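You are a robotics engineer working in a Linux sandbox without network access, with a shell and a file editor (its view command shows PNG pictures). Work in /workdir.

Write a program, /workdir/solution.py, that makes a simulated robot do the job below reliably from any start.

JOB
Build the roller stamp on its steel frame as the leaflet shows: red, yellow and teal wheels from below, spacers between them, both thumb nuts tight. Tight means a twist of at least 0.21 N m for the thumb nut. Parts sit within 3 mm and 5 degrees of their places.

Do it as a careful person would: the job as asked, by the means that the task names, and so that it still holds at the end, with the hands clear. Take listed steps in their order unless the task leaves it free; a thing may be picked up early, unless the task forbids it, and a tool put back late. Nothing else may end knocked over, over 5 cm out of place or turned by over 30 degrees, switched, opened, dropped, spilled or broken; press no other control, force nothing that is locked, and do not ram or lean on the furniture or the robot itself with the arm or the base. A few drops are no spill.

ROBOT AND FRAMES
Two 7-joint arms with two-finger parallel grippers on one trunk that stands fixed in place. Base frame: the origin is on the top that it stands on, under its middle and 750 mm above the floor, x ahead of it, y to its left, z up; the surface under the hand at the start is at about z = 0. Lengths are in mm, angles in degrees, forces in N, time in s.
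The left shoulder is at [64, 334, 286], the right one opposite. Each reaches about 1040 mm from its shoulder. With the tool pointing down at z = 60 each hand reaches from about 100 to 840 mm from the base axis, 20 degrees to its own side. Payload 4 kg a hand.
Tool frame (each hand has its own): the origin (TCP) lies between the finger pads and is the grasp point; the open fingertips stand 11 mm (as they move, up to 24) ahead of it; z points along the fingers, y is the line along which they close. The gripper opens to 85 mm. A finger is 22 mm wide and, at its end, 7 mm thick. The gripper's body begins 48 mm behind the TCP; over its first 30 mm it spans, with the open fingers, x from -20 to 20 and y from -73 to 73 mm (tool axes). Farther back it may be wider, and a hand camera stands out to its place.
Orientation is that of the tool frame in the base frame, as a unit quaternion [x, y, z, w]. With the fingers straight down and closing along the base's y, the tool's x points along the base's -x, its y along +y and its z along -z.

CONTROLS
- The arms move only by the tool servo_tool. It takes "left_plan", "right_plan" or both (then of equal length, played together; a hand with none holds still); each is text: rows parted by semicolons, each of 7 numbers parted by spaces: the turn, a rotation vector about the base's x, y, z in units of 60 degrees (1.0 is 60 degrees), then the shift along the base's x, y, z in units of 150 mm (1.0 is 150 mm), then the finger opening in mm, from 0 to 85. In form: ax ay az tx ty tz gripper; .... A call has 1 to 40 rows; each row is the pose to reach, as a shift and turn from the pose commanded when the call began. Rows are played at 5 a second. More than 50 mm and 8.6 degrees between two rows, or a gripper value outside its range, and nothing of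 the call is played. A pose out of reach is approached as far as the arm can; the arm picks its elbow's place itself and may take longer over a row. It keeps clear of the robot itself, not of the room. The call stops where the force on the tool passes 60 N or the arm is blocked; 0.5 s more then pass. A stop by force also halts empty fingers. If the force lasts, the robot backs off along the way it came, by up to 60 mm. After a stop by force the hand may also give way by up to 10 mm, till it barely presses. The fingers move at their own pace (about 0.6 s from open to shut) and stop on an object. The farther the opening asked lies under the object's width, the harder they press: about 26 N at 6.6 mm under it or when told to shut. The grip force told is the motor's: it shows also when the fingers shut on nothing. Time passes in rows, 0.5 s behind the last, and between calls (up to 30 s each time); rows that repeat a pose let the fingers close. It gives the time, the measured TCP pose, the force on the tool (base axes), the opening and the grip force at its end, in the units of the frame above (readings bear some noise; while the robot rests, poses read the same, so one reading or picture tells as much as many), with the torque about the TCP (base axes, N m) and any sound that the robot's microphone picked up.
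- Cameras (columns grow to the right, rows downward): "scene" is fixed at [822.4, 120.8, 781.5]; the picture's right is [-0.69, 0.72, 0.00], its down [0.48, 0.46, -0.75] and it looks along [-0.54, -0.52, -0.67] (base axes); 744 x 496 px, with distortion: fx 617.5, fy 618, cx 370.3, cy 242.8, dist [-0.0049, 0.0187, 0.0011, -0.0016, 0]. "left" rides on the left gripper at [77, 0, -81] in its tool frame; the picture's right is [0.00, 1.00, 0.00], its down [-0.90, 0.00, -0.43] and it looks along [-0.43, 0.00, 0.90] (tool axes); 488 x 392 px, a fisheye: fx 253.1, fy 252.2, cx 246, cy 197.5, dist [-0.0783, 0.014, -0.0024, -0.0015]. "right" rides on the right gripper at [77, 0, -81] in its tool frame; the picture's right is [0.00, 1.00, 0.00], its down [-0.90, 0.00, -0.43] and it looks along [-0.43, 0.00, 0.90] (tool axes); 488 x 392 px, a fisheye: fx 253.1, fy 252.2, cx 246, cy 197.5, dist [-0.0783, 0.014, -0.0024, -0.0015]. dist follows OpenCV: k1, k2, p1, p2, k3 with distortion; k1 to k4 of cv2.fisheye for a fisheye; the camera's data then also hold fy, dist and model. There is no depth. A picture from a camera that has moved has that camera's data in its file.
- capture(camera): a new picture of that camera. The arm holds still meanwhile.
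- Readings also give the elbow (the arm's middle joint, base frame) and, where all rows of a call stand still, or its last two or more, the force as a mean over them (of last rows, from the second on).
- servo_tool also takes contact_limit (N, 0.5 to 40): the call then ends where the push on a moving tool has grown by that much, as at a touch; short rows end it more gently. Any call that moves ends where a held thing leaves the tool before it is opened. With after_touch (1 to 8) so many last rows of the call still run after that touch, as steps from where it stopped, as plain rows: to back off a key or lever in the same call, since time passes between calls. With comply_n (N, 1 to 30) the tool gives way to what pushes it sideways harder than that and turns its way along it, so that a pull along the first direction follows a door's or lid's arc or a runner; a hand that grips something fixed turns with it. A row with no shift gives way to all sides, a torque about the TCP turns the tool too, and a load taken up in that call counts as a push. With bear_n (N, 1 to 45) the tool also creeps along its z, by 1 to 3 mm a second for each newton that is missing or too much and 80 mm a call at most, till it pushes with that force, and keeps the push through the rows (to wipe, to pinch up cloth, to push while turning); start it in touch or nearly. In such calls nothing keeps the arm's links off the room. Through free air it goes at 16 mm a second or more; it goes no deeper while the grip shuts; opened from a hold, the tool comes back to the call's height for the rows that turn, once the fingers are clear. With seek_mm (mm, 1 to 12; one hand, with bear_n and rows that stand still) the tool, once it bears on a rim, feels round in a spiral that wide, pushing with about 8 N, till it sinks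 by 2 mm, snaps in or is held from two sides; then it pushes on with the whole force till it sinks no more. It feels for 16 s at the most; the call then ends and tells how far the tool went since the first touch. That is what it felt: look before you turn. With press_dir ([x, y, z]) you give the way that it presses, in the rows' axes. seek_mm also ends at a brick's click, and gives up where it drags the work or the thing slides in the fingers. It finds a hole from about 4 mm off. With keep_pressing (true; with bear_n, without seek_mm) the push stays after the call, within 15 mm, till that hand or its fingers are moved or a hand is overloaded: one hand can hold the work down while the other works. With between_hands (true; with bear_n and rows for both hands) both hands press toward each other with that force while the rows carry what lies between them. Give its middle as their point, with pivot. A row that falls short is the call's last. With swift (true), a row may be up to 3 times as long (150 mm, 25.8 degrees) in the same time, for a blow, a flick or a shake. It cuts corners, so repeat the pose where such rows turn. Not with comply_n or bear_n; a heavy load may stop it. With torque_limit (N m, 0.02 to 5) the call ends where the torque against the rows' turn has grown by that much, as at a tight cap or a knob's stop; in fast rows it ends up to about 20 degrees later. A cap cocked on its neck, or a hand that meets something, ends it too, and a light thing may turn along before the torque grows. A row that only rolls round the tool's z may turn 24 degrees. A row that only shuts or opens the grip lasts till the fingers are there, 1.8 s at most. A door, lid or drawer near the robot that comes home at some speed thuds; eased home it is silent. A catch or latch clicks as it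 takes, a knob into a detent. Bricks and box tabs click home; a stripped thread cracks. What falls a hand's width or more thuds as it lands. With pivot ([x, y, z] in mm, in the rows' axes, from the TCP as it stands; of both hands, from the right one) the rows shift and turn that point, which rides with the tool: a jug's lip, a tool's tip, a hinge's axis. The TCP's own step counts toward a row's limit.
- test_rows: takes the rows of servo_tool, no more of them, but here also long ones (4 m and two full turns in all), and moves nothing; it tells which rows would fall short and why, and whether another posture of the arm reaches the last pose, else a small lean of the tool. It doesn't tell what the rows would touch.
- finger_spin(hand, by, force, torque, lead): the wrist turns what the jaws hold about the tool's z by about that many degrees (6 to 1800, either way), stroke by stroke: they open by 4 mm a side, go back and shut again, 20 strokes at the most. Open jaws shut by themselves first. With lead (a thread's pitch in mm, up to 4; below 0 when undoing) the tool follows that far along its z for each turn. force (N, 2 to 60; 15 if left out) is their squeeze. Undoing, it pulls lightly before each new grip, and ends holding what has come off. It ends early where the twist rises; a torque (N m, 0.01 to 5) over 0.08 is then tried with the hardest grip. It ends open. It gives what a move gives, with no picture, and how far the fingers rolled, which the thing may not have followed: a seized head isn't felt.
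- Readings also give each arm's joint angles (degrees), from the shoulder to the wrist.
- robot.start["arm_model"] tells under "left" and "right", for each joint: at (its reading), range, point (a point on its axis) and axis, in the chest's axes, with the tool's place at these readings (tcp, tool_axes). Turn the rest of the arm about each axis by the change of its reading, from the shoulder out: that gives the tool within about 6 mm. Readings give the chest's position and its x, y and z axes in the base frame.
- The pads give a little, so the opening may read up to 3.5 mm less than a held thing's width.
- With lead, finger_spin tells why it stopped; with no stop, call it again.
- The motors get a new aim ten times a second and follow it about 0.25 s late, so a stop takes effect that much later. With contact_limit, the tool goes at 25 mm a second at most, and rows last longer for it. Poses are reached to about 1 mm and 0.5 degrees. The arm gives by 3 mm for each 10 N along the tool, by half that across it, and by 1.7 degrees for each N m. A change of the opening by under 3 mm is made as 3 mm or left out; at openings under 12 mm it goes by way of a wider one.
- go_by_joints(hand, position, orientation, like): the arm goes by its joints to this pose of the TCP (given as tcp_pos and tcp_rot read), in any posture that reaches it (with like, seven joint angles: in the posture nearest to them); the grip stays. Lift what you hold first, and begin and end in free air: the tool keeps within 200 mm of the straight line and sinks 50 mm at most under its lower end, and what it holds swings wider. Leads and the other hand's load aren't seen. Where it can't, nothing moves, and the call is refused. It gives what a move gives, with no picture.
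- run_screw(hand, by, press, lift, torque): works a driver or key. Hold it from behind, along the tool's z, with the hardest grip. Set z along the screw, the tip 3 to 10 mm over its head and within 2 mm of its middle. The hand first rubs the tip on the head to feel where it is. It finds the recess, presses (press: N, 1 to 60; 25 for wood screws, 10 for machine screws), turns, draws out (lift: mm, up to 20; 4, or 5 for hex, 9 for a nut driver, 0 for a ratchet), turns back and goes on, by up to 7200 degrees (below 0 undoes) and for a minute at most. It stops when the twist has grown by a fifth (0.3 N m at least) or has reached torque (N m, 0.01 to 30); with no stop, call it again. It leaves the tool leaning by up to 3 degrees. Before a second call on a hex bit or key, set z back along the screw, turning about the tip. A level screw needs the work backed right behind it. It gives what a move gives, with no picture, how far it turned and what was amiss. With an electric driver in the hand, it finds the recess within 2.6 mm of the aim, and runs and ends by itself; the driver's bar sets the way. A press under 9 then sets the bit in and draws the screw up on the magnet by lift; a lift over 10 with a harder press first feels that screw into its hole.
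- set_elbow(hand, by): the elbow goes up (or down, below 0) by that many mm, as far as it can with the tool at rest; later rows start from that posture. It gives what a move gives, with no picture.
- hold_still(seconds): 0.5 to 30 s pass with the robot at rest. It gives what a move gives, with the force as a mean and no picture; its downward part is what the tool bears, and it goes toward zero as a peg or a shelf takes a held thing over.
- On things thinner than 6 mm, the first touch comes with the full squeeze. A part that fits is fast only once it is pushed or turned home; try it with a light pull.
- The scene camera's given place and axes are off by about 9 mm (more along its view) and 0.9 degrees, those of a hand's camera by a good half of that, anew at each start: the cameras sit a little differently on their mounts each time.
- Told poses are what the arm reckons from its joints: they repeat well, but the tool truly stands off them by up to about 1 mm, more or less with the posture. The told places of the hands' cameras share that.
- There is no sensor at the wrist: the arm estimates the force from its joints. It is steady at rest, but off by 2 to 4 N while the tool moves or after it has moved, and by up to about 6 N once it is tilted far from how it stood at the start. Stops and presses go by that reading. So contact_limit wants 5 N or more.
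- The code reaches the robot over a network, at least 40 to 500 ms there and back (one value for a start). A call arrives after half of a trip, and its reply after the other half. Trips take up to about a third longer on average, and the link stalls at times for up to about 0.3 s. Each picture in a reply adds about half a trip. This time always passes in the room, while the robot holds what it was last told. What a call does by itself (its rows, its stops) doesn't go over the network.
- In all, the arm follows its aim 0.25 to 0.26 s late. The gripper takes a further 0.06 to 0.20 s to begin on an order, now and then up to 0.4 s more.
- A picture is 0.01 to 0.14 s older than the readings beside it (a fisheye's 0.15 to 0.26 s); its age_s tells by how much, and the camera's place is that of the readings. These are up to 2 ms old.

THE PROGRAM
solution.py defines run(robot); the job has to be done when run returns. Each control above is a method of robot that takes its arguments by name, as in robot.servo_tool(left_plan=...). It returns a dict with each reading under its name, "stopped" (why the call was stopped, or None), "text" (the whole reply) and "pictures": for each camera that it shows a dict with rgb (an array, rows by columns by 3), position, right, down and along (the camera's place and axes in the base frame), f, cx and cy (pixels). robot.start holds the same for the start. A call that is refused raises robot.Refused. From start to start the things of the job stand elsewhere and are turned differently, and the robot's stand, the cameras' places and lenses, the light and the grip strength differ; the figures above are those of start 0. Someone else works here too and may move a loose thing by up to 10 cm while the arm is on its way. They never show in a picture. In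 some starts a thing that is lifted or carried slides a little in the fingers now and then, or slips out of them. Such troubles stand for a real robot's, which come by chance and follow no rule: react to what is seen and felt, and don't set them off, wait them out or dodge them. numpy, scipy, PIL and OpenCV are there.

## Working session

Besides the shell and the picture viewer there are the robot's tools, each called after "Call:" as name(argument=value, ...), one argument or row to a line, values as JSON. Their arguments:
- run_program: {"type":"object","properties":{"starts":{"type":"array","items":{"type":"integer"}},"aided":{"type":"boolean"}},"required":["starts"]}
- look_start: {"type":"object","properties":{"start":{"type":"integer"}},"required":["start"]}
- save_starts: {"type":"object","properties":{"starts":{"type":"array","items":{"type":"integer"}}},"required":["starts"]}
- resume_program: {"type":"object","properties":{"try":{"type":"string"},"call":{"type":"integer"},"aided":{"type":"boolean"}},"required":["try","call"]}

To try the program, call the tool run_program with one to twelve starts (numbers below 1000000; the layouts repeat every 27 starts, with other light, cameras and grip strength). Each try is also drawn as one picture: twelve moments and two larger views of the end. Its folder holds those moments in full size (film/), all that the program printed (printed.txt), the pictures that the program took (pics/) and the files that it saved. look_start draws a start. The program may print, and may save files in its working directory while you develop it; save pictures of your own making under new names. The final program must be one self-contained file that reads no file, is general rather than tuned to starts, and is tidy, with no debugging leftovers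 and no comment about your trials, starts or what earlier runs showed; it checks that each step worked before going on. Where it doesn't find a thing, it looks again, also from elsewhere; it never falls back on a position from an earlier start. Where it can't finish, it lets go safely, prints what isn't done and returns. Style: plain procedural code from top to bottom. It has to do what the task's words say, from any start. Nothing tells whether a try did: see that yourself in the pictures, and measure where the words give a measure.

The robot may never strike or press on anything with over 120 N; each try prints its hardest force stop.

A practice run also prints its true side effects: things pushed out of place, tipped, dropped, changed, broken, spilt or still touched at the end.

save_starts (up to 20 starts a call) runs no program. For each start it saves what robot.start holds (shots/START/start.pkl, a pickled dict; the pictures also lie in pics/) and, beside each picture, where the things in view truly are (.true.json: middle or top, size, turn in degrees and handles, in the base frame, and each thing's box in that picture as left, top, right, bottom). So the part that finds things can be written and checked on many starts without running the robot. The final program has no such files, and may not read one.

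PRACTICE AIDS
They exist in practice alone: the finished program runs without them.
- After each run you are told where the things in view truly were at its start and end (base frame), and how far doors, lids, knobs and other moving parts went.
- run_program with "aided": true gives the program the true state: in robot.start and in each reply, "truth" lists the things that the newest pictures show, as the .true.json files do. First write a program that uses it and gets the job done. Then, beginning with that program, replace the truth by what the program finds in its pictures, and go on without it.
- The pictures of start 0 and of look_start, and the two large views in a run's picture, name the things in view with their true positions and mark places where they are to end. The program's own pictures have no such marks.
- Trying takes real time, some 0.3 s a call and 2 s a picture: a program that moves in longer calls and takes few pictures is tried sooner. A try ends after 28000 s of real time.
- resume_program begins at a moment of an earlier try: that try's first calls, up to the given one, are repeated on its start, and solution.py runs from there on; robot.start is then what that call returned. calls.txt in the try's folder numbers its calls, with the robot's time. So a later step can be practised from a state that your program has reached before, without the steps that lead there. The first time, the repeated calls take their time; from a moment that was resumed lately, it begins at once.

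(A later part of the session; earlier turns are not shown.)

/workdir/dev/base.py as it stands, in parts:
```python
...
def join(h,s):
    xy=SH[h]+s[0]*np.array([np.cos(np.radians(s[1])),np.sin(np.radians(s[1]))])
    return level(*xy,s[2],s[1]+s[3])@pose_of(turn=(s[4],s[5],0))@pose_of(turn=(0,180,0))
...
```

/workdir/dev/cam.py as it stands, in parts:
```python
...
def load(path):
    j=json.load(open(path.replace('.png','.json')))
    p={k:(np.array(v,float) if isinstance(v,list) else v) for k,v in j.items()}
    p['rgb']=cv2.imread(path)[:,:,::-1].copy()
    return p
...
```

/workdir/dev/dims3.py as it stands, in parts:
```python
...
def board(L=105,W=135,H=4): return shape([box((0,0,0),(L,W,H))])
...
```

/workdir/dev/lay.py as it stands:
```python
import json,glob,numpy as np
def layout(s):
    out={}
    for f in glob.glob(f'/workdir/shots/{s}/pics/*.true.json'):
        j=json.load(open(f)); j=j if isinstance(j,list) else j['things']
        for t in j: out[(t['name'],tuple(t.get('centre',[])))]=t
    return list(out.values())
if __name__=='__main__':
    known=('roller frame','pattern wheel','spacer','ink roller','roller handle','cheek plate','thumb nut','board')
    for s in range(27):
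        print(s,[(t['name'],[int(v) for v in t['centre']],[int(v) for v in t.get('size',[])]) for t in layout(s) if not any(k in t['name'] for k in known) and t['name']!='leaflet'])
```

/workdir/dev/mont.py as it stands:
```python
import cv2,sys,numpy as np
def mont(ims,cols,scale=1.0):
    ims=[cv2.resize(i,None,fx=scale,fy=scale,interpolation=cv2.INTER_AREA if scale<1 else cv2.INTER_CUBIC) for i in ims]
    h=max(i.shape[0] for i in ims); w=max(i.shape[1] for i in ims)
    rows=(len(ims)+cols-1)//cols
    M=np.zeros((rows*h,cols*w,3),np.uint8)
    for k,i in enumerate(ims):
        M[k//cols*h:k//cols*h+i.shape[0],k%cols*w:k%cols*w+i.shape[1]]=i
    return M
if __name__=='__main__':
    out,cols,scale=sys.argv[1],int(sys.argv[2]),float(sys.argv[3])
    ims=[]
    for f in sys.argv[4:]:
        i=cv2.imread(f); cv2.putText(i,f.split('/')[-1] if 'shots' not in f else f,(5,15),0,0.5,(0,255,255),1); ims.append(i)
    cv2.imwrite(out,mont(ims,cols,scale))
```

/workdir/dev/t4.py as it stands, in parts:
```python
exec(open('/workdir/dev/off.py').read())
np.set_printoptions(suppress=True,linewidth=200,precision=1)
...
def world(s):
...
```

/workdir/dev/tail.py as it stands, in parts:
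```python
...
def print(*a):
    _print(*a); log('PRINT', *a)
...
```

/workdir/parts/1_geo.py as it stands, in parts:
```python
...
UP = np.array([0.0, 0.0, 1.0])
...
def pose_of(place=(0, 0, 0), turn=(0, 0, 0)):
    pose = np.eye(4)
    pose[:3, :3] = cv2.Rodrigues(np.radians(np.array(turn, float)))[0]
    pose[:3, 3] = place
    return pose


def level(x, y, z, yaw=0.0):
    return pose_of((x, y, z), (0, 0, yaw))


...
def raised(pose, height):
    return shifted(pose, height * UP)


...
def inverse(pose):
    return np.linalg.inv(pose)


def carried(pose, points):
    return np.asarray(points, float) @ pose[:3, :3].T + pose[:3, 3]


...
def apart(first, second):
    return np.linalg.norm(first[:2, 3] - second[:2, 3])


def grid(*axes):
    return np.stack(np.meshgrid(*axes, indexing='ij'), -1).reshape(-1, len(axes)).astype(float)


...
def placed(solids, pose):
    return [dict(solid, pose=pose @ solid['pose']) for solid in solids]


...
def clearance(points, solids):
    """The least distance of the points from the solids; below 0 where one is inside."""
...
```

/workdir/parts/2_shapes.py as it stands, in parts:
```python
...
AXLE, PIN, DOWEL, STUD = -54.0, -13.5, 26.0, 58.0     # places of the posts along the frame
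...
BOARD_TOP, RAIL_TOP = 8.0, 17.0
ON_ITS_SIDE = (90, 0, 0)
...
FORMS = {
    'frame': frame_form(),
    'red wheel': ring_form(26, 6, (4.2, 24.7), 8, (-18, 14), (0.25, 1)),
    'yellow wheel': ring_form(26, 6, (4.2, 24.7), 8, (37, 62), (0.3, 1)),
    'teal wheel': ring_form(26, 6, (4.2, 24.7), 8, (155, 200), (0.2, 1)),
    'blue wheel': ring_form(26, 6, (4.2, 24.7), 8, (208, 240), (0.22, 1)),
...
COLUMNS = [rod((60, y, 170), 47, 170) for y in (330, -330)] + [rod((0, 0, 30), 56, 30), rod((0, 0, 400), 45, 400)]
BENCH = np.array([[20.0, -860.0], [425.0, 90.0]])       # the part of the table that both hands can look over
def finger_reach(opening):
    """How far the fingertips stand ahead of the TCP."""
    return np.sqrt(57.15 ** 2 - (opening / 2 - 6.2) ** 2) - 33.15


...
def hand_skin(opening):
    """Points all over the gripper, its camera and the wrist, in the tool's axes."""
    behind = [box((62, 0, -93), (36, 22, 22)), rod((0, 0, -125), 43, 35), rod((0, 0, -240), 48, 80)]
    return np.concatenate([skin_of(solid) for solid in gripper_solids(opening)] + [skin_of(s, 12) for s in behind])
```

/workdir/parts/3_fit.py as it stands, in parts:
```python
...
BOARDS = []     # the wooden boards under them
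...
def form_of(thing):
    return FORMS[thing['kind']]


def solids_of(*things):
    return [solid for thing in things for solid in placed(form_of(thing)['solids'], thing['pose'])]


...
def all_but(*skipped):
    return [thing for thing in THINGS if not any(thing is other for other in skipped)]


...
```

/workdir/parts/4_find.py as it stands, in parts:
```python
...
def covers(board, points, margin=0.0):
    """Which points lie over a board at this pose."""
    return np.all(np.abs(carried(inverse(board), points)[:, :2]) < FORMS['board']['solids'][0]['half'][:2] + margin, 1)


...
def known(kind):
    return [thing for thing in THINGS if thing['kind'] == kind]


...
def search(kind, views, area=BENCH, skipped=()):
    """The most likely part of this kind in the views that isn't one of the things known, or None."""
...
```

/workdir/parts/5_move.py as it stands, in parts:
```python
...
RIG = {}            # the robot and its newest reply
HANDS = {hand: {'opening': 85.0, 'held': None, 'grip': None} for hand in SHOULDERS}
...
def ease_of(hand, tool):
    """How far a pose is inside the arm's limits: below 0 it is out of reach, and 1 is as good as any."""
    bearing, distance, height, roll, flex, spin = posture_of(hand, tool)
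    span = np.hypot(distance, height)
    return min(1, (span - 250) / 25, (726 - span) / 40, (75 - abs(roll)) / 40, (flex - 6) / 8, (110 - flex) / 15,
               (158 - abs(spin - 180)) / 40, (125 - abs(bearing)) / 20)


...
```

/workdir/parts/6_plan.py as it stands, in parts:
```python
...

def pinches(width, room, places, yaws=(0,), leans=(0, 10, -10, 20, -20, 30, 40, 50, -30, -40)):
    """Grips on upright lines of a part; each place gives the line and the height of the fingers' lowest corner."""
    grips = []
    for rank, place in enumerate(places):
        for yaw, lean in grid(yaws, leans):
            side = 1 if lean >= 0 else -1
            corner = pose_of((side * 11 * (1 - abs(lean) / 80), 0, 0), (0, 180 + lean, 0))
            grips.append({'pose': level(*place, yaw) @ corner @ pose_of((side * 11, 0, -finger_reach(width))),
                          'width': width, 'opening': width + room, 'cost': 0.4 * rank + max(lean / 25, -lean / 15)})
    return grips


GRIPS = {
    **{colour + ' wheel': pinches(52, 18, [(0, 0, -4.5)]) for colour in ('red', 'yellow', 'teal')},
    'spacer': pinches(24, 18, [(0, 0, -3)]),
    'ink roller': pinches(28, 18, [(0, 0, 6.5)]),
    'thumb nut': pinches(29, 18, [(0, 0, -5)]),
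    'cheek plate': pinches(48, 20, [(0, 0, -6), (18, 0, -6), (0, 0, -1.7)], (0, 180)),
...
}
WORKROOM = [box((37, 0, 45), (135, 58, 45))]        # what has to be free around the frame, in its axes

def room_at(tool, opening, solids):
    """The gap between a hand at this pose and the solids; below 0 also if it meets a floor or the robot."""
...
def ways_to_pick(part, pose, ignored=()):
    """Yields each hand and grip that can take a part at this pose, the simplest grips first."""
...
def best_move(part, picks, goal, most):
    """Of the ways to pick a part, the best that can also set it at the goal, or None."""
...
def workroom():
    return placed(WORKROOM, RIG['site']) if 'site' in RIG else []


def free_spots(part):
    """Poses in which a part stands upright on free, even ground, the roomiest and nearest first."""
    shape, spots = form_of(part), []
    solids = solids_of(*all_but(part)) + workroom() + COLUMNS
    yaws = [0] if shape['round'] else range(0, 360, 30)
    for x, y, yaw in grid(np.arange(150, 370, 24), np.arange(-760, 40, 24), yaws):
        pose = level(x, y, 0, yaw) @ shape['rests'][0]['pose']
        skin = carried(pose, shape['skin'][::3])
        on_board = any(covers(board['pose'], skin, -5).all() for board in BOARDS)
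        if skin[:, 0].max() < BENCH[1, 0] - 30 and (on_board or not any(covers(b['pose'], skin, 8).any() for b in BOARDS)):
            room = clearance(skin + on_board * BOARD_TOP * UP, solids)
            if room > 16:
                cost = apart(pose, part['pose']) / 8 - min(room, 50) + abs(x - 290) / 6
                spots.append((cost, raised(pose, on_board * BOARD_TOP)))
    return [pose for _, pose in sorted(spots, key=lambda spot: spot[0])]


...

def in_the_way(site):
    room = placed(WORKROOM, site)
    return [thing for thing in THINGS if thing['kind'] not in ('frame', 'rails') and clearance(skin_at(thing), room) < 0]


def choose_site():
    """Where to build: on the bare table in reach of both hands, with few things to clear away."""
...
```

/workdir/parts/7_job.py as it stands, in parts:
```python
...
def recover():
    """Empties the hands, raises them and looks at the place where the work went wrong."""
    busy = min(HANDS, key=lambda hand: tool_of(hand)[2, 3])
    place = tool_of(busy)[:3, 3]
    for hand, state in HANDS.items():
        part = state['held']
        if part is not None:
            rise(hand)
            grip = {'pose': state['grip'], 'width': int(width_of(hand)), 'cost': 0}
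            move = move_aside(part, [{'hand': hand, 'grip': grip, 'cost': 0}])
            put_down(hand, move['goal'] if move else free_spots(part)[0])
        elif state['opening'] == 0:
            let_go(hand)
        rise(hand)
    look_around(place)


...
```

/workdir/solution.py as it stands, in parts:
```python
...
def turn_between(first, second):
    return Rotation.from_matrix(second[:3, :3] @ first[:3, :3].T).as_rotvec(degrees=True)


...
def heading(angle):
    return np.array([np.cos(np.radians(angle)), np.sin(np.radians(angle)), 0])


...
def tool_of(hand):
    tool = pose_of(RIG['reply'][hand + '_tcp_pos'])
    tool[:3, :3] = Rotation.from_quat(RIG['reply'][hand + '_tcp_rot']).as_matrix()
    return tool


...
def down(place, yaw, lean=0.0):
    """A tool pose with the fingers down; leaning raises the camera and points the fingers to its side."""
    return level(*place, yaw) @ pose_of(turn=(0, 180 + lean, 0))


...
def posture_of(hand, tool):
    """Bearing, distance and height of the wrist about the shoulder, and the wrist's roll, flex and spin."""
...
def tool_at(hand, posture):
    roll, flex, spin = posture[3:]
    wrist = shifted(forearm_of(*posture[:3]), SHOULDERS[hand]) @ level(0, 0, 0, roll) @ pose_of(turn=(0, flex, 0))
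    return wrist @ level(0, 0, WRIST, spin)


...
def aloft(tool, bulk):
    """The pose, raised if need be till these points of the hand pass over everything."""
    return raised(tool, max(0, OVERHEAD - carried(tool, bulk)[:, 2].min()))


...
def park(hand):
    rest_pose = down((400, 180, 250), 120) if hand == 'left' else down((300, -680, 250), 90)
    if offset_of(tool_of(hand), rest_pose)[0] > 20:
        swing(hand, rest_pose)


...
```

```bash
cd /workdir; cat > dev/t5.py <<'E'
__name__='x'
exec(open('/workdir/dev/t4.py').read())
for s in map(int,sys.argv[1:]):
    world(s); RIG['site']=choose_site(); known('frame')[0]['pose']=RIG['site']
    h=known('handle')[0]; print(s,h['pose'].round(2)[:3].tolist(),[ (t['yaw'],t['tilt'],t['centre'],t['size']) for t in layout(s) if 'roller handle' in t['name']])
    for g in GRIPS['handle']:
        if g['width']!=64: continue
        for tw in FORMS['handle']['twins']:
            T=h['pose']@tw@g['pose']
            if T[2,2]>-0.5: continue
            others=solids_of(*all_but(h)); own=placed(FORMS['handle']['solids'],h['pose']@tw)
            print('  ',round(g['cost'],1),T[:3,2].round(2).tolist(),[round(ease_of(k,T),2) for k in HANDS],'room closed %.1f open %.1f own %.1f'%(room_at(T,64,others),room_at(T,76,others),room_at(T,76,own)),'low',carried(T,hand_skin(76))[:,2].min().round(1),carried(T,hand_skin(64))[:,2].min().round(1))
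E
python3 dev/t5.py 12 8 15
```

```text
12 [[-1.0, 0.0, -0.09, 179.85], [-0.09, -0.0, 1.0, -228.6], [0.0, 1.0, 0.0, 14.0]] [(-175.0, 90, [141.0, -232.0, 14.0], [142.0, 28.0, 55.0])]
   1.4 [0.07, -0.82, -0.57] [np.float64(-2.31), 1] room closed -1.0 open -1.0 own -1.0 low -18.1 -18.1
   1.8 [0.06, -0.7, -0.71] [np.float64(-2.31), 1] room closed -1.0 open -1.0 own -1.0 low 4.6 3.3
   2.2 [0.05, -0.57, -0.82] [np.float64(-2.2), 1] room closed 4.7 open -1.0 own -1.0 low 7.7 4.8
   2.3 [-0.07, 0.82, -0.57] [np.float64(-3.35), np.float64(-0.03)] room closed -1.0 open -1.0 own -1.0 low 4.2 2.2
   3.0 [-0.06, 0.7, -0.71] [np.float64(-2.4), np.float64(-1.61)] room closed -1.0 open -1.0 own -1.0 low 5.7 3.3
   1.4 [-0.07, 0.82, -0.57] [np.float64(-3.35), np.float64(-0.03)] room closed -1.0 open -1.0 own -1.0 low -18.1 -18.1
   1.8 [-0.06, 0.7, -0.71] [np.float64(-2.4), np.float64(-1.61)] room closed -1.0 open -1.0 own -1.0 low 4.6 3.3
   2.2 [-0.05, 0.57, -0.82] [np.float64(-1.31), np.float64(-3.03)] room closed -1.0 open -1.0 own -1.0 low 7.7 4.8
   2.3 [0.07, -0.82, -0.57] [np.float64(-2.31), np.float64(-0.48)] room closed 5.0 open -1.0 own -1.0 low 4.2 2.2
   3.0 [0.06, -0.7, -0.71] [np.float64(-2.31), np.float64(-0.47)] room closed -1.0 open 13.2 own 5.2 low 5.7 3.3
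8 [[-0.14, 0.0, -0.99, 86.43], [-0.99, -0.0, 0.14, -147.38], [0.0, 1.0, 0.0, 14.0]] [(-98.0, 90, [81.0, -186.0, 14.0], [142.0, 28.0, 55.0])]
   1.4 [0.81, -0.11, -0.57] [np.float64(0.23), np.float64(-0.7)] room closed -1.0 open -1.0 own -1.0 low -18.1 -18.1
   1.8 [0.7, -0.1, -0.71] [np.float64(0.42), np.float64(-0.53)] room closed -1.0 open -1.0 own -1.0 low 4.6 3.3
   2.2 [0.57, -0.08, -0.82] [np.float64(0.66), np.float64(-0.27)] room closed -1.0 open -1.0 own -1.0 low 7.7 4.8
   2.3 [-0.81, 0.11, -0.57] [np.float64(0.23), np.float64(-0.51)] room closed -1.0 open -1.0 own -1.0 low 4.2 2.2
   3.0 [-0.7, 0.1, -0.71] [np.float64(0.28), np.float64(-0.51)] room closed -1.0 open -1.0 own -1.0 low 5.7 3.3
   1.4 [-0.81, 0.11, -0.57] [np.float64(0.88), 1] room closed -1.0 open -1.0 own -1.0 low -18.1 -18.1
   1.8 [-0.7, 0.1, -0.71] [np.float64(0.97), np.float64(0.94)] room closed -1.0 open -1.0 own -1.0 low 4.6 3.3
   2.2 [-0.57, 0.08, -0.82] [1, np.float64(0.8)] room closed -1.0 open -1.0 own -1.0 low 7.7 4.8
   2.3 [0.81, -0.11, -0.57] [np.float64(0.09), np.float64(-0.7)] room closed -1.0 open -1.0 own -1.0 low 4.2 2.2
   3.0 [0.7, -0.1, -0.71] [np.float64(0.23), np.float64(-0.53)] room closed -1.0 open -1.0 own -1.0 low 5.7 3.3
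15 [[0.97, 0.0, -0.26, 273.33], [-0.26, 0.0, -0.97, -234.91], [0.0, 1.0, 0.0, 14.0]] [(-15.0, 90, [311.0, -245.0, 14.0], [142.0, 28.0, 55.0])]
   1.4 [0.21, 0.79, -0.57] [np.float64(-3.27), np.float64(-0.22)] room closed -1.0 open -1.0 own -1.0 low -18.1 -18.1
   1.8 [0.18, 0.68, -0.71] [np.float64(-2.39), np.float64(-1.46)] room closed -1.9 open -3.3 own 5.2 low 4.6 3.3
   2.2 [0.15, 0.55, -0.82] [np.float64(-1.41), np.float64(-2.34)] room closed -3.2 open -3.1 own 4.3 low 7.7 4.8
   2.3 [-0.21, -0.79, -0.57] [np.float64(-0.97), np.float64(-0.36)] room closed -1.0 open -1.0 own -1.0 low 4.2 2.2
   3.0 [-0.18, -0.68, -0.71] [np.float64(-0.78), np.float64(-0.33)] room closed -1.0 open -1.0 own -1.0 low 5.7 3.3
   1.4 [-0.21, -0.79, -0.57] [np.float64(-0.97), 1] room closed -1.0 open -1.0 own -1.0 low -18.1 -18.1
   1.8 [-0.18, -0.68, -0.71] [np.float64(-0.78), 1] room closed -1.0 open -1.0 own -1.0 low 4.6 3.3
   2.2 [-0.15, -0.55, -0.82] [np.float64(-0.29), 1] room closed -1.0 open -1.0 own -1.0 low 7.7 4.8
   2.3 [0.21, 0.79, -0.57] [np.float64(-3.27), np.float64(-0.22)] room closed -0.3 open -0.8 own 5.9 low 4.2 2.2
   3.0 [0.18, 0.68, -0.71] [np.float64(-2.39), np.float64(-1.46)] room closed -1.9 open -3.3 own 5.2 low 5.7 3.3
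```

```bash
cd /workdir
python3 - <<'E'
p='parts/6_plan.py'; s=open(p).read()
a=s.index('def pinches'); b=s.index('WORKROOM =')
s=s[:a]+'''def pinches(width, room, places, yaws=(0,), leans=(0, 10, -10, 20, -20, 30, -30, 40, 55, -35, -45), turn=(0, 0, 0)):
    """Grips on upright lines of a part turned so; a place gives the line and the height of the pads' lowest corner."""
    grips = []
    for rank, place in enumerate(places):
        for yaw, lean in grid(yaws, leans):
            side = 1 if lean >= 0 else -1
            corner = level(*place, yaw) @ pose_of((side * 11 * (1 - abs(lean) / 80), 0, 0), (0, 180 + lean, 0))
            grips.append({'pose': inverse(pose_of(turn=turn)) @ corner @ pose_of((side * 11, 0, -finger_reach(width))),
                          'width': width, 'opening': width + room, 'cost': 0.4 * rank + max(lean / 25, -lean / 15)})
    return grips


MILD = (0, 15, -15, 30, -30)
GRIPS = {
    **{colour + ' wheel': pinches(52, 18, [(0, 0, -4.5)]) for colour in ('red', 'yellow', 'teal')},
    'spacer': pinches(24, 18, [(0, 0, -3)]),
    'ink roller': pinches(28, 18, [(0, 0, 6.5)]) + pinches(28, 18, [(0, 0, -9)], (90,), MILD, ON_ITS_SIDE),
    'thumb nut': pinches(29, 18, [(0, 0, -5)]),
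    'cheek plate': pinches(48, 20, [(0, 0, -6), (18, 0, -6), (0, 0, -1.7)], (0, 180), MILD),
    'handle': pinches(28, 20, [(12, 0, 6.5)], (0, 180), MILD) + pinches(64, 12, [(0, 0, 11.5)], (90, 270), (55, -35, -45))
    + pinches(54, 14, [(10, 0, -2), (10, 0, 4)], (0, 180), MILD, ON_ITS_SIDE)
    + pinches(25, 16, [(72, 0, -8)], (0, 180), MILD, ON_ITS_SIDE)[:0],
    'frame': pinches(8, 18, [(PIN, 0, 44), (STUD, 0, 56), (STUD, 0, 67)], range(0, 360, 30), MILD),
}
'''.replace("""
    + pinches(25, 16, [(72, 0, -8)], (0, 180), MILD, ON_ITS_SIDE)[:0],""",",")+s[b:]
a=s.index('def free_spots'); b=s.index('def in_the_way')
s=s[:a]+'''def free_spots(part, way):
    """Poses in which a part rests in this way on free, even ground, the roomiest and nearest first."""
    shape, spots = form_of(part), []
    solids = solids_of(*all_but(part)) + workroom() + COLUMNS
    yaws = [0] if shape['round'] and way is shape['rests'][0] else range(0, 360, 30)
    for x, y, yaw in grid(np.arange(150, 370, 24), np.arange(-760, 40, 24), yaws):
        pose = level(x, y, 0, yaw) @ way['pose']
        skin = carried(pose, shape['skin'][::3])
        on_board = any(covers(board['pose'], skin, -5).all() for board in BOARDS)
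        even = on_board or not any(covers(board['pose'], skin, 8).any() for board in BOARDS)
        if even and skin[:, 0].max() < BENCH[1, 0] - 30:
            room = clearance(skin + on_board * BOARD_TOP * UP, solids)
            if room > 16:
                cost = apart(pose, part['pose']) / 8 - min(room, 50) + abs(x - 290) / 6
                spots.append((cost, raised(pose, on_board * BOARD_TOP)))
    return [pose for _, pose in sorted(spots, key=lambda spot: spot[0])]


def move_to_spot(part, picks, spots, leads_on):
    """The best move to one of the first few spots that these picks reach and from which the job can go on."""
    moves = []
    for spot in spots if picks else ():
        move = best_move(part, picks, spot, 1)
        if move is not None and leads_on(spot):
            moves.append(move)
            if len(moves) == 4:
                break
    return min(moves, key=lambda move: move['cost'], default=None)


def move_aside(part, picks, final=None):
    """A move that stands a part on a free spot from which it can go to its final place, or that lays it where it
    can be stood up; or None."""
    standing, *lying = (free_spots(part, way)[:150] for way in form_of(part)['rests'])

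    def goes_home(spot):
        return final is None or best_move(part, ways_to_pick(part, spot), final, 15) is not None

    def stands_up(spot):
        return move_to_spot(part, list(ways_to_pick(part, spot)), standing[:40], lambda _: True) is not None

    return move_to_spot(part, picks, standing, goes_home) or move_to_spot(part, picks, sum(lying, []), stands_up)


'''+s[b:]
open(p,'w').write(s)
p='parts/7_job.py'; s=open(p).read()
s=s.replace("free_spots(part)[0]","free_spots(part, form_of(part)['rests'][0])[0]")
open(p,'w').write(s)
E
sed -i 's/if verbose or move\[.cost.\]>1.6/if verbose or move["cost"]>2.0/' dev/t4.py
(python3 dev/t4.py q 0 1 2 3 4 5 6 7 8 9 10 11 12 > /tmp/a.txt 2>&1 &  python3 dev/t4.py q 13 14 15 16 17 18 19 20 21 22 23 24 25 26 > /tmp/b.txt 2>&1; wait); cat /tmp/a.txt /tmp/b.txt | uniq | cut -c1-200
```

```text
0 True [ 325. -343.] 80 fraL1.0 redR1.2 spaR0.2 yelR0.1 spaR0.1 teaR0.0 inkR0.0 hanL0.7 cheR0.7 thuR0.0 thuR0.0 2.3
1 True [ 325. -343.] 90 fraL1.0 redR1.2 spaR0.1 yelR0.0 spaR0.1 teaR0.0 inkR0.0 hanR0.1 cheR1.4 thuR0.0 thuR0.0 2.3
Trying again: no hand can take the handle
2 False [ 325. -343.] 90 fraL0.7 redR0.8 spaR0.1 yelR0.0 spaR0.1 teaR0.0 inkR0.0 20.5
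3 True [ 325. -343.] 90 fraL0.7 redR1.5 spaR0.1 yelR0.0 spaR0.1 teaR0.0 inkR0.0 hanL0.3 cheR1.1 thuR0.0 thuR0.0 2.2
    frame [ 160. -346.    0.] left cost 2.63 grip 1.40 w 8 pick [-75. 567.  95. -16.  45.  59.] place [-62. 647.  95. -15.  59.  65.] at [ 325. -371.    0.   90.] 0.3
4 True [ 325. -371.] 90 fraL2.6 redR0.6 spaR0.1 yelR0.0 spaR0.1 teaR0.0 inkR0.0 hanR0.0 cheR0.4 thuR0.0 thuR0.0 2.0
5 True [ 325. -343.] 90 hanL0.0 fraL0.7 redR1.2 spaR0.1 yelR0.1 spaR0.1 teaR0.0 inkR0.0 hanR0.5 cheR0.1 thuR0.0 thuR0.0 3.7
6 True [ 325. -343.] 60 fraL1.2 redR1.5 spaR0.9 yelR0.8 spaR0.6 teaR0.5 inkR0.1 hanL0.7 cheR0.3 thuR0.0 thuR0.0 2.2
7 True [ 325. -357.] 120 fraL1.2 redR1.5 spaR0.1 yelR0.0 spaR0.1 teaR0.0 inkR0.0 hanR0.9 cheR0.8 thuR0.3 thuR0.0 2.0
Trying again: no hand can take the handle
8 False [ 325. -343.] 90 fraL0.7 redR1.0 spaR0.1 yelR0.0 spaR0.1 teaR0.0 inkR0.0 19.4
    frame [ 179. -354.    0.] left cost 3.22 grip 1.40 w 8 pick [-74. 589.  95. -17.  50.  69.] place [-59. 692.  95. -15.  80. 104.] at [ 325. -350.    0.   80.] 0.4
9 True [ 325. -350.] 80 fraL3.2 redR0.9 spaR0.2 yelR0.0 spaR0.1 teaR0.0 inkR0.0 hanR0.0 cheR0.3 thuR0.0 thuR0.0 2.1
10 True [ 325. -364.] 90 fraL1.0 redR0.7 spaR0.1 yelR0.0 spaR0.1 teaR0.0 inkR0.0 hanL0.7 cheL1.0 thuR0.0 thuR0.0 2.0
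11 True [ 325. -343.] 90 hanR0.0 fraL0.7 redR0.8 spaR0.1 yelR0.0 spaR0.1 teaR0.0 inkR0.0 hanR0.0 cheR0.3 thuR0.0 thuR0.0 3.8
    handle [ 198. -256.   14.] left cost 4.78 grip 2.20 w 64 pick [-59. 472.  -7. -74.  31. 127.] place [-56. 678. -51. -43.  96. 314.] at [ 174. -232.   27.  -90.] 5.9
12 True [ 325. -343.] 90 fraL0.7 redR0.8 spaR0.1 yelR0.0 spaR0.1 teaR0.0 inkR0.0 hanL0.0 hanL4.8 hanL1.0 cheR0.4 thuR0.0 thuR0.0 6.2
    handle [ 93. -79.  27.] right cost 5.46 grip 2.33 w 64 pick [ 49. 330.  27.  38.  45. 195.] place [  4. 451.  32.   2.  65. 182.] at [ 325. -301.   32.   90.] 2.1
13 True [ 325. -343.] 90 fraL1.2 redR1.5 spaR0.1 yelR0.0 spaR0.1 teaR0.0 inkR0.0 hanR5.5 cheL0.9 thuR0.0 thuR0.0 2.4
    cheek plate [119. -78.  20.] left cost 2.84 grip 1.80 w 48 pick [-83. 496.  54.   2.  54. 185.] place [-71. 505.  45.   6.  54. 195.] at [222. -64.  11.  90.] 2.8
14 True [ 325. -343.] 90 fraL0.8 redR1.3 spaR0.1 yelR0.0 spaR0.1 teaR0.0 inkR0.0 hanL0.3 cheL2.8 cheR0.9 thuR0.0 thuR0.0 3.0
    handle [270. -40.  22.] left cost 4.05 grip 2.20 w 64 pick [-41. 558.   1. -24.  71. 152.] place [-43. 649. -43. -34.  98. 326.] at [ 270. -112.   35.   90.] 5.8
15 True [ 325. -343.] 90 hanL0.0 fraL0.7 redR0.8 spaR0.1 yelR0.0 spaR0.1 teaR0.0 inkR0.0 hanL4.1 hanR0.5 cheR0.4 thuR0.0 thuR0.0 6.1
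    handle [ 279. -224.   14.] right cost 4.14 grip 2.20 w 64 pick [ 56. 379.  -7. -27.  48. 168.] place [-81. 644. -51.  31.  99.  30.] at [ 294. -736.   27.  -30.] 1.6
16 True [ 325. -343.] 90 hanR4.1 fraL0.7 redR1.5 spaR0.1 yelR0.3 spaR0.1 teaR0.0 inkR0.0 hanR0.0 cheR0.3 thuR0.0 thuR0.0 3.7
    frame [ 156. -363.    0.] left cost 3.08 grip 1.40 w 8 pick [-74. 620.  95. -17.  60.  87.] place [-59. 686.  95. -15.  78. 105.] at [ 325. -343.    0.   80.] 0.3
17 True [ 325. -343.] 80 fraL3.1 redR1.4 spaR0.2 yelR0.1 spaR0.1 teaR0.0 inkR0.0 hanL0.7 cheL1.5 thuR0.4 thuR0.0 2.1
18 True [ 325. -343.] 90 hanL0.0 fraL0.7 redR0.8 spaR0.1 yelR0.0 spaR0.1 teaR0.0 inkR0.0 hanL0.3 cheL1.0 thuR0.0 thuR0.0 3.7
19 True [ 325. -350.] 90 fraL0.9 redR0.8 spaR0.1 yelR0.0 spaR0.1 teaR0.0 inkR0.0 hanL0.4 cheR0.6 thuR0.0 thuR0.0 2.1
20 True [ 325. -343.] 80 fraL0.8 redR1.2 spaR0.2 yelR0.1 spaR0.1 teaR0.0 inkR0.0 hanR0.1 cheL1.1 thuR0.0 thuR0.0 2.3
    handle [ 358. -240.   14.] right cost 4.78 grip 2.20 w 64 pick [-21. 334.  -7.  56.  39. 192.] place [-16. 557. -51. -36.  83. 334.] at [ 366. -616.   27.  120.] 1.9
21 True [ 325. -343.] 90 hanR4.8 fraL1.2 redR0.8 spaR0.1 yelR0.0 spaR0.1 teaR0.0 inkR0.0 hanR0.0 cheL1.4 thuR0.0 thuR0.0 4.0
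22 True [ 325. -343.] 80 fraL0.8 redR1.5 spaR0.2 yelR0.1 spaR0.1 teaR0.0 inkR0.0 hanL0.4 cheL0.9 thuL0.1 thuR0.0 2.3
23 True [ 325. -357.] 90 fraL1.0 redR0.8 spaR0.1 yelR0.0 spaR0.1 teaR0.0 inkR0.0 hanL0.6 cheR0.3 thuR0.0 thuR0.0 2.1
24 True [ 325. -350.] 90 fraL0.7 redR0.8 spaR0.1 yelR0.0 spaR0.1 teaR0.0 inkR0.0 hanR0.0 cheR0.8 thuR0.0 thuR0.0 2.1
25 True [ 325. -343.] 90 hanR0.0 fraL0.7 redR1.2 spaR0.1 yelR0.0 spaR0.1 teaR0.0 inkR0.0 hanR0.0 cheR0.8 thuR0.0 thuR0.0 3.9
    frame [ 163. -354.    0.] left cost 2.73 grip 1.40 w 8 pick [-73. 608.  95. -17.  57.  85.] place [-60. 671.  95. -16.  72.  95.] at [ 325. -350.    0.   90.] 0.4
26 True [ 325. -350.] 90 fraL2.7 redR0.8 spaR0.1 yelR0.0 spaR0.1 teaR0.0 inkR0.0 hanR0.3 cheR1.2 thuR0.0 thuR0.0 2.0
```

```bash
cd /workdir; cat parts/*.py > solution.py; cat >> solution.py <<'E'

import pickle,time
def run(robot):
    RIG.update(robot=robot, reply=robot.start)
    park('right'); park('left')
    rng=np.random.default_rng(int(abs(robot.start['right_tcp_pos'][1]))); out=[]; t0=time.time()
    while len(out)<700 and time.time()-t0<900:
        hand=('left','right')[len(out)%2]
        mode=len(out)//2%4
        if mode==3: p=(rng.uniform(100,400),rng.uniform(-750,50),rng.uniform(20,110))
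        else:
            c=((60,-330),(60,-330),(0,0))[mode]; p=np.array([*c,rng.uniform(25,90)])+rng.uniform(80,230)*heading(rng.uniform(-100,100))
        T=down(p,rng.uniform(0,360),rng.choice([0,0,15,-15,30,-30,45,55,-35,-45]))
        e=ease_of(hand,T); bulk=hand_skin(48); A=aloft(T,bulk); c=clearance(carried(T,bulk),COLUMNS)
        if mode==3:
            if not -0.3<min(e,ease_of(hand,A))<0.5: continue
        elif min(e,ease_of(hand,A))<0.1 or not 3<c<110: continue
        S=tool_of(hand); a,b=posture_of(hand,S),posture_of(hand,A)
        poses=[aloft(tool_at(hand,q),bulk) for q in np.linspace(a,b,9)[1:]]+[T]
        plan=';'.join(' '.join('%.5f'%v for v in (*turn_between(S,P)/60,*(P-S)[:3,3]/150,48)) for P in poses)
        try: text=robot.test_rows(**{hand+'_plan':plan})['text']
        except robot.Refused as x: text='REFUSED '+str(x)
        out.append((hand,mode,T,text))
    pickle.dump(out,open('reach.pkl','wb')); print(len(out),time.time()-t0)
E
```

```text
(no output)
```

Call:
run_program(
  starts=[9],
  aided=true,
)

```text
start 9: the program ran to its end; ended at 274 s after 702 calls; force stops 0; side effects: none; picture: runs/019_start9/film.png
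truly, at the start (base frame, mm): roller frame middle [179.0, -354.0, 39.0], turned 107.0 degrees; red pattern wheel middle [255.0, -575.0, 14.0], turned -38.0 degrees; yellow pattern wheel middle [134.0, -632.0, 14.0], turned 37.0 degrees; teal pattern wheel middle [215.0, -667.0, 14.0], turned -13.0 degrees; spacer middle [289.0, -718.0, 13.0], turned -113.0 degrees; spacer middle [313.0, -661.0, 13.0], turned -113.0 degrees; ink roller middle [340.0, -598.0, 35.0], turned -113.0 degrees; roller handle middle [261.0, -155.0, 35.0], turned -87.0 degrees; cheek plate middle [182.0, -88.0, 20.0], turned 79.0 degrees; thumb nut middle [339.0, -160.0, 15.0], turned -101.0 degrees; thumb nut middle [368.0, -94.0, 15.0], turned -19.0 degrees; leaflet middle [-68.0, -624.0, 133.0], turned 88.0 degrees; wheel board middle [235.0, -621.0, 4.0], turned 67.0 degrees; blue pattern wheel middle [174.0, -540.0, 14.0], turned -13.0 degrees; handle board middle [260.0, -103.0, 9.0], turned 79.0 degrees
truly, at the end (base frame, mm): roller frame middle [179.0, -354.0, 39.0], turned 107.0 degrees; red pattern wheel middle [255.0, -575.0, 14.0], turned -38.0 degrees; yellow pattern wheel middle [134.0, -632.0, 14.0], turned 37.0 degrees; teal pattern wheel middle [215.0, -667.0, 14.0], turned -13.0 degrees; spacer middle [289.0, -718.0, 13.0], turned -113.0 degrees; spacer middle [313.0, -661.0, 13.0], turned -113.0 degrees; ink roller middle [340.0, -598.0, 35.0], turned -113.0 degrees; roller handle middle [261.0, -155.0, 35.0], turned -87.0 degrees; cheek plate middle [182.0, -88.0, 20.0], turned 79.0 degrees; thumb nut middle [339.0, -160.0, 15.0], turned -101.0 degrees; thumb nut middle [368.0, -94.0, 15.0], turned -19.0 degrees; wheel board middle [235.0, -621.0, 4.0], turned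 67.0 degrees; blue pattern wheel middle [174.0, -540.0, 14.0], turned -13.0 degrees; napkin middle [159.0, 188.0, 20.0], its own corners [[187.0, 268.0, 0.0], [286.0, 162.0, 0.0], [122.0, 57.0, 0.0], [19.0, 144.0, 0.0]], 36% lying open; ink dauber middle [367.0, 430.0, 26.0], turned -90.0 degrees; square printing block middle [300.0, 425.0, 23.0], turned -86.0 degrees
700 168.04171133041382
```

```bash
cd /workdir; cat > dev/t6.py <<'E'
exec(open('/workdir/dev/off.py').read())
import re
np.set_printoptions(suppress=True,linewidth=200,precision=1)
R=pickle.load(open('runs/019_start9/reach.pkl','rb'))
from collections import Counter
print(Counter(re.sub(r'[-\d.]+','#',t)[:170] for *_,t in R).most_common(8))
print([t for *_,t in R if 'every row' not in t][0])
E
python3 dev/t6.py | cut -c1-2500
```

```text
[('every row is in reach', 593), ('right hand would fall short: row #, #, #, # (row #: joint #, # at its end (# is at the shoulder); short by # mm and # degrees; another posture of the arm reaches the last', 16), ('left hand would fall short: row #, # (row #: the arm would meet the other arm; short by # mm and # degrees; no clear posture reaches the last pose from here; it does with', 10), ('right hand would fall short: row #, # (row #: joint #, # at its end (# is at the shoulder); short by # mm and # degrees; another posture of the arm reaches the last pose)', 9), ('right hand would fall short: row #, #, #, #, # (row #: joint #, # at its end (# is at the shoulder); short by # mm and # degrees; another posture of the arm reaches the l', 9), ('right hand would fall short: row #, #, # (row #: joint #, # at its end (# is at the shoulder); short by # mm and # degrees; another posture of the arm reaches the last po', 8), ("left hand would fall short: row #, # (row #: the arm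 would meet the robot's body; short by # mm and # degrees; no clear posture reaches the last pose from here; it does w", 7), ('left hand would fall short: row #, # (row #: the arm would meet the other arm; short by # mm and # degrees; no clear posture reaches the last pose from here)', 5)]
right hand would fall short: row 8, 9 (row 8: joint 4, 7 at its end (1 is at the shoulder); short by 28.0 mm and 183.0 degrees; another posture of the arm reaches the last pose)
```

```bash
cd /workdir; cat > dev/t6.py <<'E'
exec(open('/workdir/dev/off.py').read())
import re
np.set_printoptions(suppress=True,linewidth=200,precision=1)
R=pickle.load(open('runs/019_start9/reach.pkl','rb'))
def why(t):
    if 'every row' in t: return 'ok'
    return re.search(r'\(row \d+: ([^;]*)',t).group(1)[:36] if '(row' in t else t[:60]
print(Counter((h,why(t)) for h,m,T,t in R).most_common(20))
for h,m,T,t in R:
    w=why(t)
    if 'joint' in w and h=='right' and np.random.rand()<0.3: print(h,m,T[:3,3].round(),posture_of(h,T).round(),round(ease_of(h,T),2),re.search(r'short: (row [\d, ]*)',t).group(1),w)
for h in HANDS:
    for ci,name in ((1,'rightcol'),(3,'mast')):
        rows=[]
        for hh,m,T,t in R:
            if hh!=h or m==3 or (m==2)!=(ci==3): continue
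            c=clearance(carried(T,hand_skin(48)),COLUMNS); w=why(t)
            if w=='ok' or 'meet' in w: rows.append((c,w=='ok'))
        rows=np.array(rows); print(h,name,'fail clearances',np.sort(rows[rows[:,1]==0,0]).round(),'ok lowest',np.sort(rows[rows[:,1]==1,0])[:14].round())
E
python3 dev/t6.py | cut -c1-400
```

```text
[(('left', 'ok'), 316), (('right', 'ok'), 277), (('right', 'joint 6, 7 at its end (1 is at the s'), 31), (('left', 'the arm would meet the other arm'), 23), (('right', 'the arm would meet the other arm'), 15), (('right', 'joint 4, 7 at its end (1 is at the s'), 14), (('left', "the arm would meet the robot's body"), 11), (('right', "the arm would meet the robot's body"), 11), (('right', 'joint 4 at
right 3 [169.  39.  44.] [ 74. 385.  67.  -0.  27.  18.] -0.09 row 5, 6, 7, 8, 9  joint 6, 7 at its end (1 is at the s
right 3 [ 297. -258.   40.] [ 57. 266.   8. -65.  35. 181.] 0.24 row 7, 8, 9  joint 4, 7 at its end (1 is at the s
right 2 [ 22. 163.  48.] [ 94. 495.  72.  -0.  41. 118.] 1 row 6, 7, 8, 9  joint 6, 7 at its end (1 is at the s
right 2 [112.  74.  61.] [ 66. 490.  43.  26.  60.  32.] 0.25 row 6, 7, 8, 9  joint 6, 7 at its end (1 is at the s
right 0 [ 209. -218.   51.] [ 75. 251.  33. -45.  32. 177.] 0.13 row 7, 8, 9  joint 4, 7 at its end (1 is at the s
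right 2 [120.  62.  84.] [ 52. 446.  17.  45.  62.  28.] 0.15 row 6, 7, 8, 9  joint 6, 7 at its end (1 is at the s
right 2 [104.  88.  32.] [ 75. 459.  45.  19.  43.  42.] 0.51 row 5, 6, 7, 8, 9  joint 6, 7 at its end (1 is at the s
right 3 [392.  21.  29.] [ 22. 526. -38.  46.  64.  34.] 0.3 row 7, 8, 9  joint 6, 7 at its end (1 is at the s
right 3 [ 371. -134.   36.] [ 15. 465.  18.  24.  56.  25.] 0.07 row 6, 7  joint 6, 7 at its end (1 is at the s
right 2 [ 96. 118.  52.] [ 66. 457.  34.  42.  47.  44.] 0.56 row 6, 7, 8, 9  joint 6, 7 at its end (1 is at the s
right 1 [ 177. -133.   57.] [ 87. 396. -10. -23.  60. 171.] 1 row 8, 9  joint 4, 7 at its end (1 is at the s
right 2 [101. -19.  88.] [ 53. 292.  70.  58.  36.  30.] 0.2 row 6, 7, 8, 9  joint 6, 7 at its end (1 is at the s
left rightcol fail clearances [ 3.  4.  6.  6.  6.  7.  8. 10. 13. 14. 15. 15. 17. 20. 25.] ok lowest [ 4.  4.  6.  6.  7.  8.  8.  9.  9. 10. 11. 11. 11. 11.]
left mast fail clearances [29.] ok lowest [ 4.  4.  5.  7.  8.  9.  9. 11. 12. 12. 13. 14. 16. 16.]
right rightcol fail clearances [ 4.  5.  7. 17. 60.] ok lowest [11. 16. 20. 20. 21. 23. 24. 24. 25. 25. 27. 31. 31. 34.]
right mast fail clearances [17. 18. 18. 23. 32. 35. 39. 44. 45. 48. 50. 50. 52. 55. 60. 60. 60. 60. 60.] ok lowest [ 4.  5.  6.  7.  8. 16. 19. 20. 20. 25. 26. 27. 29. 32.]
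```

```bash
cd /workdir; cat > dev/t6.py <<'E'
exec(open('/workdir/dev/off.py').read())
import re
np.set_printoptions(suppress=True,linewidth=200,precision=1)
R=pickle.load(open('runs/019_start9/reach.pkl','rb'))
def why(t):
    if 'every row' in t: return 'ok'
    return re.search(r'\(row \d+: ([^;]*)',t).group(1)[:36] if '(row' in t else t[:60]
P={'left':down((400,180,250),120),'right':down((300,-680,250),90)}
def seg(a,b,c,lo,hi):
    s=np.linspace(0,1,30)[:,None]; p=a+(b-a)*s; z=np.clip(p[:,2],lo,hi); return np.sqrt((p[:,0]-c[0])**2+(p[:,1]-c[1])**2+(p[:,2]-z)**2).min()
n=0; ok=[]
for h,m,T,t in R:
    bulk=hand_skin(48); S=P[h]; a,b=posture_of(h,S),posture_of(h,aloft(T,bulk))
    rv=np.array([turn_between(S,aloft(tool_at(h,q),bulk)) for q in np.linspace(a,b,9)])
    if np.linalg.norm(np.diff(rv,axis=0),axis=1).max()>120 or T[1,3]>60 or T[0,3]<60: continue
    n+=1; w=why(t); pts=carried(T,bulk)
    c=[clearance(pts,[COLUMNS[1]]),clearance(pts,COLUMNS[2:])]
    d=[seg(T[:3,3],carried(T,(0,0,-309)),(60,-330),0,286),seg(T[:3,3],carried(T,(0,0,-309)),(0,0),0,800)]
    if w!='ok': print(h,m,T[:3,3].round(),posture_of(h,T).round(),round(ease_of(h,T),2),'clr',np.round(c),'axis',np.round(d),re.search(r'short: (row [\d, ]*)',t).group(1),w[-18:],re.search(r'short by ([\d.]*)',t).group(1))
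    else: ok.append([ease_of(h,T),*c,*d])
ok=np.array(ok); print(n); print(np.sort(ok,0)[:12].T)
E
python3 dev/t6.py | cut -c1-200
```

```text
left 3 [ 109. -386.   22.] [-72. 718. -11. -35.  82. 105.] 0.2 clr [-14.  60.] axis [ 75. 401.] row 8, 9  t the robot's body 45.0
left 3 [ 115. -385.   58.] [-86. 717.  81.  -0.  84.  41.] 0.11 clr [-35.  60.] axis [ 78. 402.] row 8, 9  meet the other arm 107.0
left 0 [ 141. -244.   65.] [-78. 646.  78.  -8.  77. 331.] 0.18 clr [ 6. 60.] axis [118. 282.] row 8, 9  t the robot's body 14.0
left 1 [ 188. -294.   27.] [-82. 707.  40.   7.  88. 207.] 0.46 clr [ 8. 60.] axis [108. 349.] row 8  meet the other arm 31.0
left 1 [ 176. -331.   84.] [-80. 671. 107.   0.  73. 241.] 1 clr [ 4. 60.] axis [116. 375.] row 8, 9  meet the other arm 42.0
left 3 [ 135. -369.  108.] [-84. 703. 131.   0.  85. 316.] 0.28 clr [-41.  60.] axis [ 85. 393.] row 8, 9  meet the other arm 106.0
right 0 [ 127. -411.   60.] [-17. 255.  28. -18.  37. 179.] 0.26 clr [17. 60.] axis [105. 430.] row 9  t the robot's body 41.0
left 3 [130.  -7.  97.] [-118.  271.   30.   84.   45.  187.] -0.22 clr [ 60. -40.] axis [331.  52.] row 8, 9  t the robot's body 30.0
left 3 [ 216. -439.  108.] [-93. 603.  -1.  81.  41.  65.] -0.16 clr [-46.  60.] axis [ 21. 274.] row 8, 9  meet the other arm 135.0
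right 0 [ 142. -272.   37.] [-14. 270. -30.  24.  38. 176.] 0.88 clr [ 4. 60.] axis [100. 307.] row 8, 9  t the robot's body 17.0
right 1 [ 118. -398.   84.] [-20. 293.  17. -11.  51. 179.] 1 clr [ 5. 60.] axis [ 90. 415.] row 8, 9  t the robot's body 6.0
left 0 [ 165. -366.   46.] [-81. 704.  70.   0.  77. 245.] 0.47 clr [ 6. 60.] axis [111. 401.] row 8, 9  meet the other arm 60.0
left 3 [ 378. -361.   81.] [-85. 721. -28.  56.  82.  77.] 0.1 clr [-3. 60.] axis [ 89. 408.] row 8, 9  meet the other arm 74.0
left 1 [ 168. -313.   28.] [-80. 652.  52.   0.  63. 317.] 0.52 clr [10. 60.] axis [109. 355.] row 8, 9  meet the other arm 42.0
right 3 [271.  24.  45.] [ 56. 630. -22.   4.  96. 184.] 0.9 clr [60. 60.] axis [412. 272.] row 8, 9  meet the other arm 105.0
left 1 [  69. -173.   55.] [-105.  651.  -13.   27.   94.   32.] 0.26 clr [14. 60.] axis [123. 186.] row 7, 8, 9  meet the other arm 18.0
left 0 [  66. -140.   56.] [-102.  650.  -11.   20.   97.  204.] 0.84 clr [25. 55.] axis [120. 155.] row 7, 8, 9  meet the other arm 30.0
right 2 [208.   4.  88.] [ 55. 520.  55.  14.  76. 197.] 1 clr [60. 60.] axis [366. 208.] row 8  meet the other arm 49.0
left 3 [ 150. -371.   24.] [-95. 701.   6.  31.  75.  76.] 0.64 clr [-45.  60.] axis [ 39. 368.] row 7, 8, 9  meet the other arm 35.0
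right 1 [ 242. -191.   38.] [ 50. 285.  51. -23.  25. 162.] 1 clr [60. 60.] axis [229. 266.] row 8, 9  t the robot's body 12.0
left 3 [ 149. -374.   38.] [-83. 709.  61.   0.  78. 240.] 0.36 clr [-13.  60.] axis [ 99. 402.] row 8, 9  meet the other arm 85.0
left 1 [ 166. -356.   47.] [-81. 694.  71.  -0.  75.  87.] 0.7 clr [15. 60.] axis [109. 393.] row 8, 9  meet the other arm 24.0
left 3 [ 174. -334.   44.] [-80. 674.  68.  -0.  69.  29.] 0.18 clr [-1. 60.] axis [114. 377.] row 8, 9  t the robot's body 17.0
right 2 [138.  44.  78.] [ 71. 593.  11.   8.  93. 189.] 1 clr [60. 52.] axis [382. 145.] row 7, 8, 9  meet the other arm 85.0
left 1 [ 167. -325.   63.] [-81. 664.  86.  -0.  69.  92.] 1 clr [13. 60.] axis [108. 365.] row 8, 9  meet the other arm 8.0
left 3 [ 330. -445.   81.] [-85. 709.  14.  47.  62. 274.] 0.41 clr [-12.  60.] axis [ 79. 396.] row 8, 9  meet the other arm 58.0
right 2 [149.  48.  80.] [ 60. 511.  48.  22.  70. 205.] 1 clr [60. 60.] axis [388. 157.] row 9  meet the other arm 7.0
left 0 [ 110. -181.   32.] [-102.  639.  -35.   31.   87.   35.] 0.33 clr [ 7. 60.] axis [102. 212.] row 7, 8, 9  meet the other arm 9.0
left 2 [  69. -122.   50.] [-102.  635.  -17.   19.   94.  202.] 1 clr [29. 39.] axis [124. 140.] row 8  t the robot's body 27.0
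left 3 [ 237. -113.  104.] [-85. 631.  37.  26.  95.  31.] 0.23 clr [-23.  60.] axis [ 77. 261.] row 8, 9  t the robot's body 39.0
left 3 [ 278. -153.   24.] [-86. 666. -84.  38.  97.  37.] 0.38 clr [-44.  60.] axis [ 42. 306.] row 8, 9  meet the other arm 67.0
left 1 [ 114. -201.   62.] [-84. 534.  85.  -0.  48. 171.] 1 clr [17. 60.] axis [139. 232.] row 8, 9  meet the other arm 8.0
right 2 [228. -18.  46.] [ 47. 544. -21.  17.  80. 194.] 1 clr [60. 60.] axis [355. 229.] row 8  meet the other arm 31.0
left 3 [ 235. -357.   36.] [-91. 570. -32.  73.  39.  62.] 0.04 clr [-25.  60.] axis [ 70. 245.] row 8, 9  meet the other arm 49.0
right 0 [ 138. -283.   43.] [ 60. 293. -24. -12.  43. 181.] 1 clr [ 7. 60.] axis [ 91. 218.] row 9  t the robot's body 70.0
right 3 [377.   2.  55.] [ 69. 606. -54. -35.  90. 331.] 0.18 clr [60. 60.] axis [459. 348.] row 7, 8, 9  meet the other arm 76.0
left 3 [ 135. -444.   23.] [-88. 712.  36.  10.  65. 319.] 0.33 clr [-36.  60.] axis [ 64. 391.] row 7, 8, 9  meet the other arm 8.0
left 3 [ 114. -224.   38.] [-75. 702.   5. -17. 101. 151.] 0.61 clr [ 1. 60.] axis [113. 251.] row 8, 9  t the robot's body 17.0
left 3 [ 117. -339.  108.] [-85. 672. 132.  -0.  76.  27.] 0.12 clr [-46.  60.] axis [ 58. 359.] row 8, 9  meet the other arm 58.0
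left 3 [ 326. -377.   58.] [-84. 629.  -9.  60.  47.  76.] 0.38 clr [-22.  60.] axis [ 72. 321.] row 8, 9  t the robot's body 46.0
541
[[ -0.3  -0.3  -0.3  -0.3  -0.3  -0.2  -0.2  -0.2  -0.2  -0.2  -0.2  -0.2]
 [  3.9   5.5   6.    6.5   7.2   8.5   8.5  10.2  10.7  10.9  11.4  11.4]
 [-39.8 -20.2 -10.1  -3.5   3.6   3.7   4.4   4.9   6.2   8.4   8.6  10.7]
 [ 80.6  82.9  86.2  91.4  93.6  95.3  97.7  99.3 100.1 101.9 102.1 103. ]
 [ 38.2  82.3  89.4  94.9  96.6  99.1 100.5 102.3 103.5 104.7 111.5 111.7]]
```

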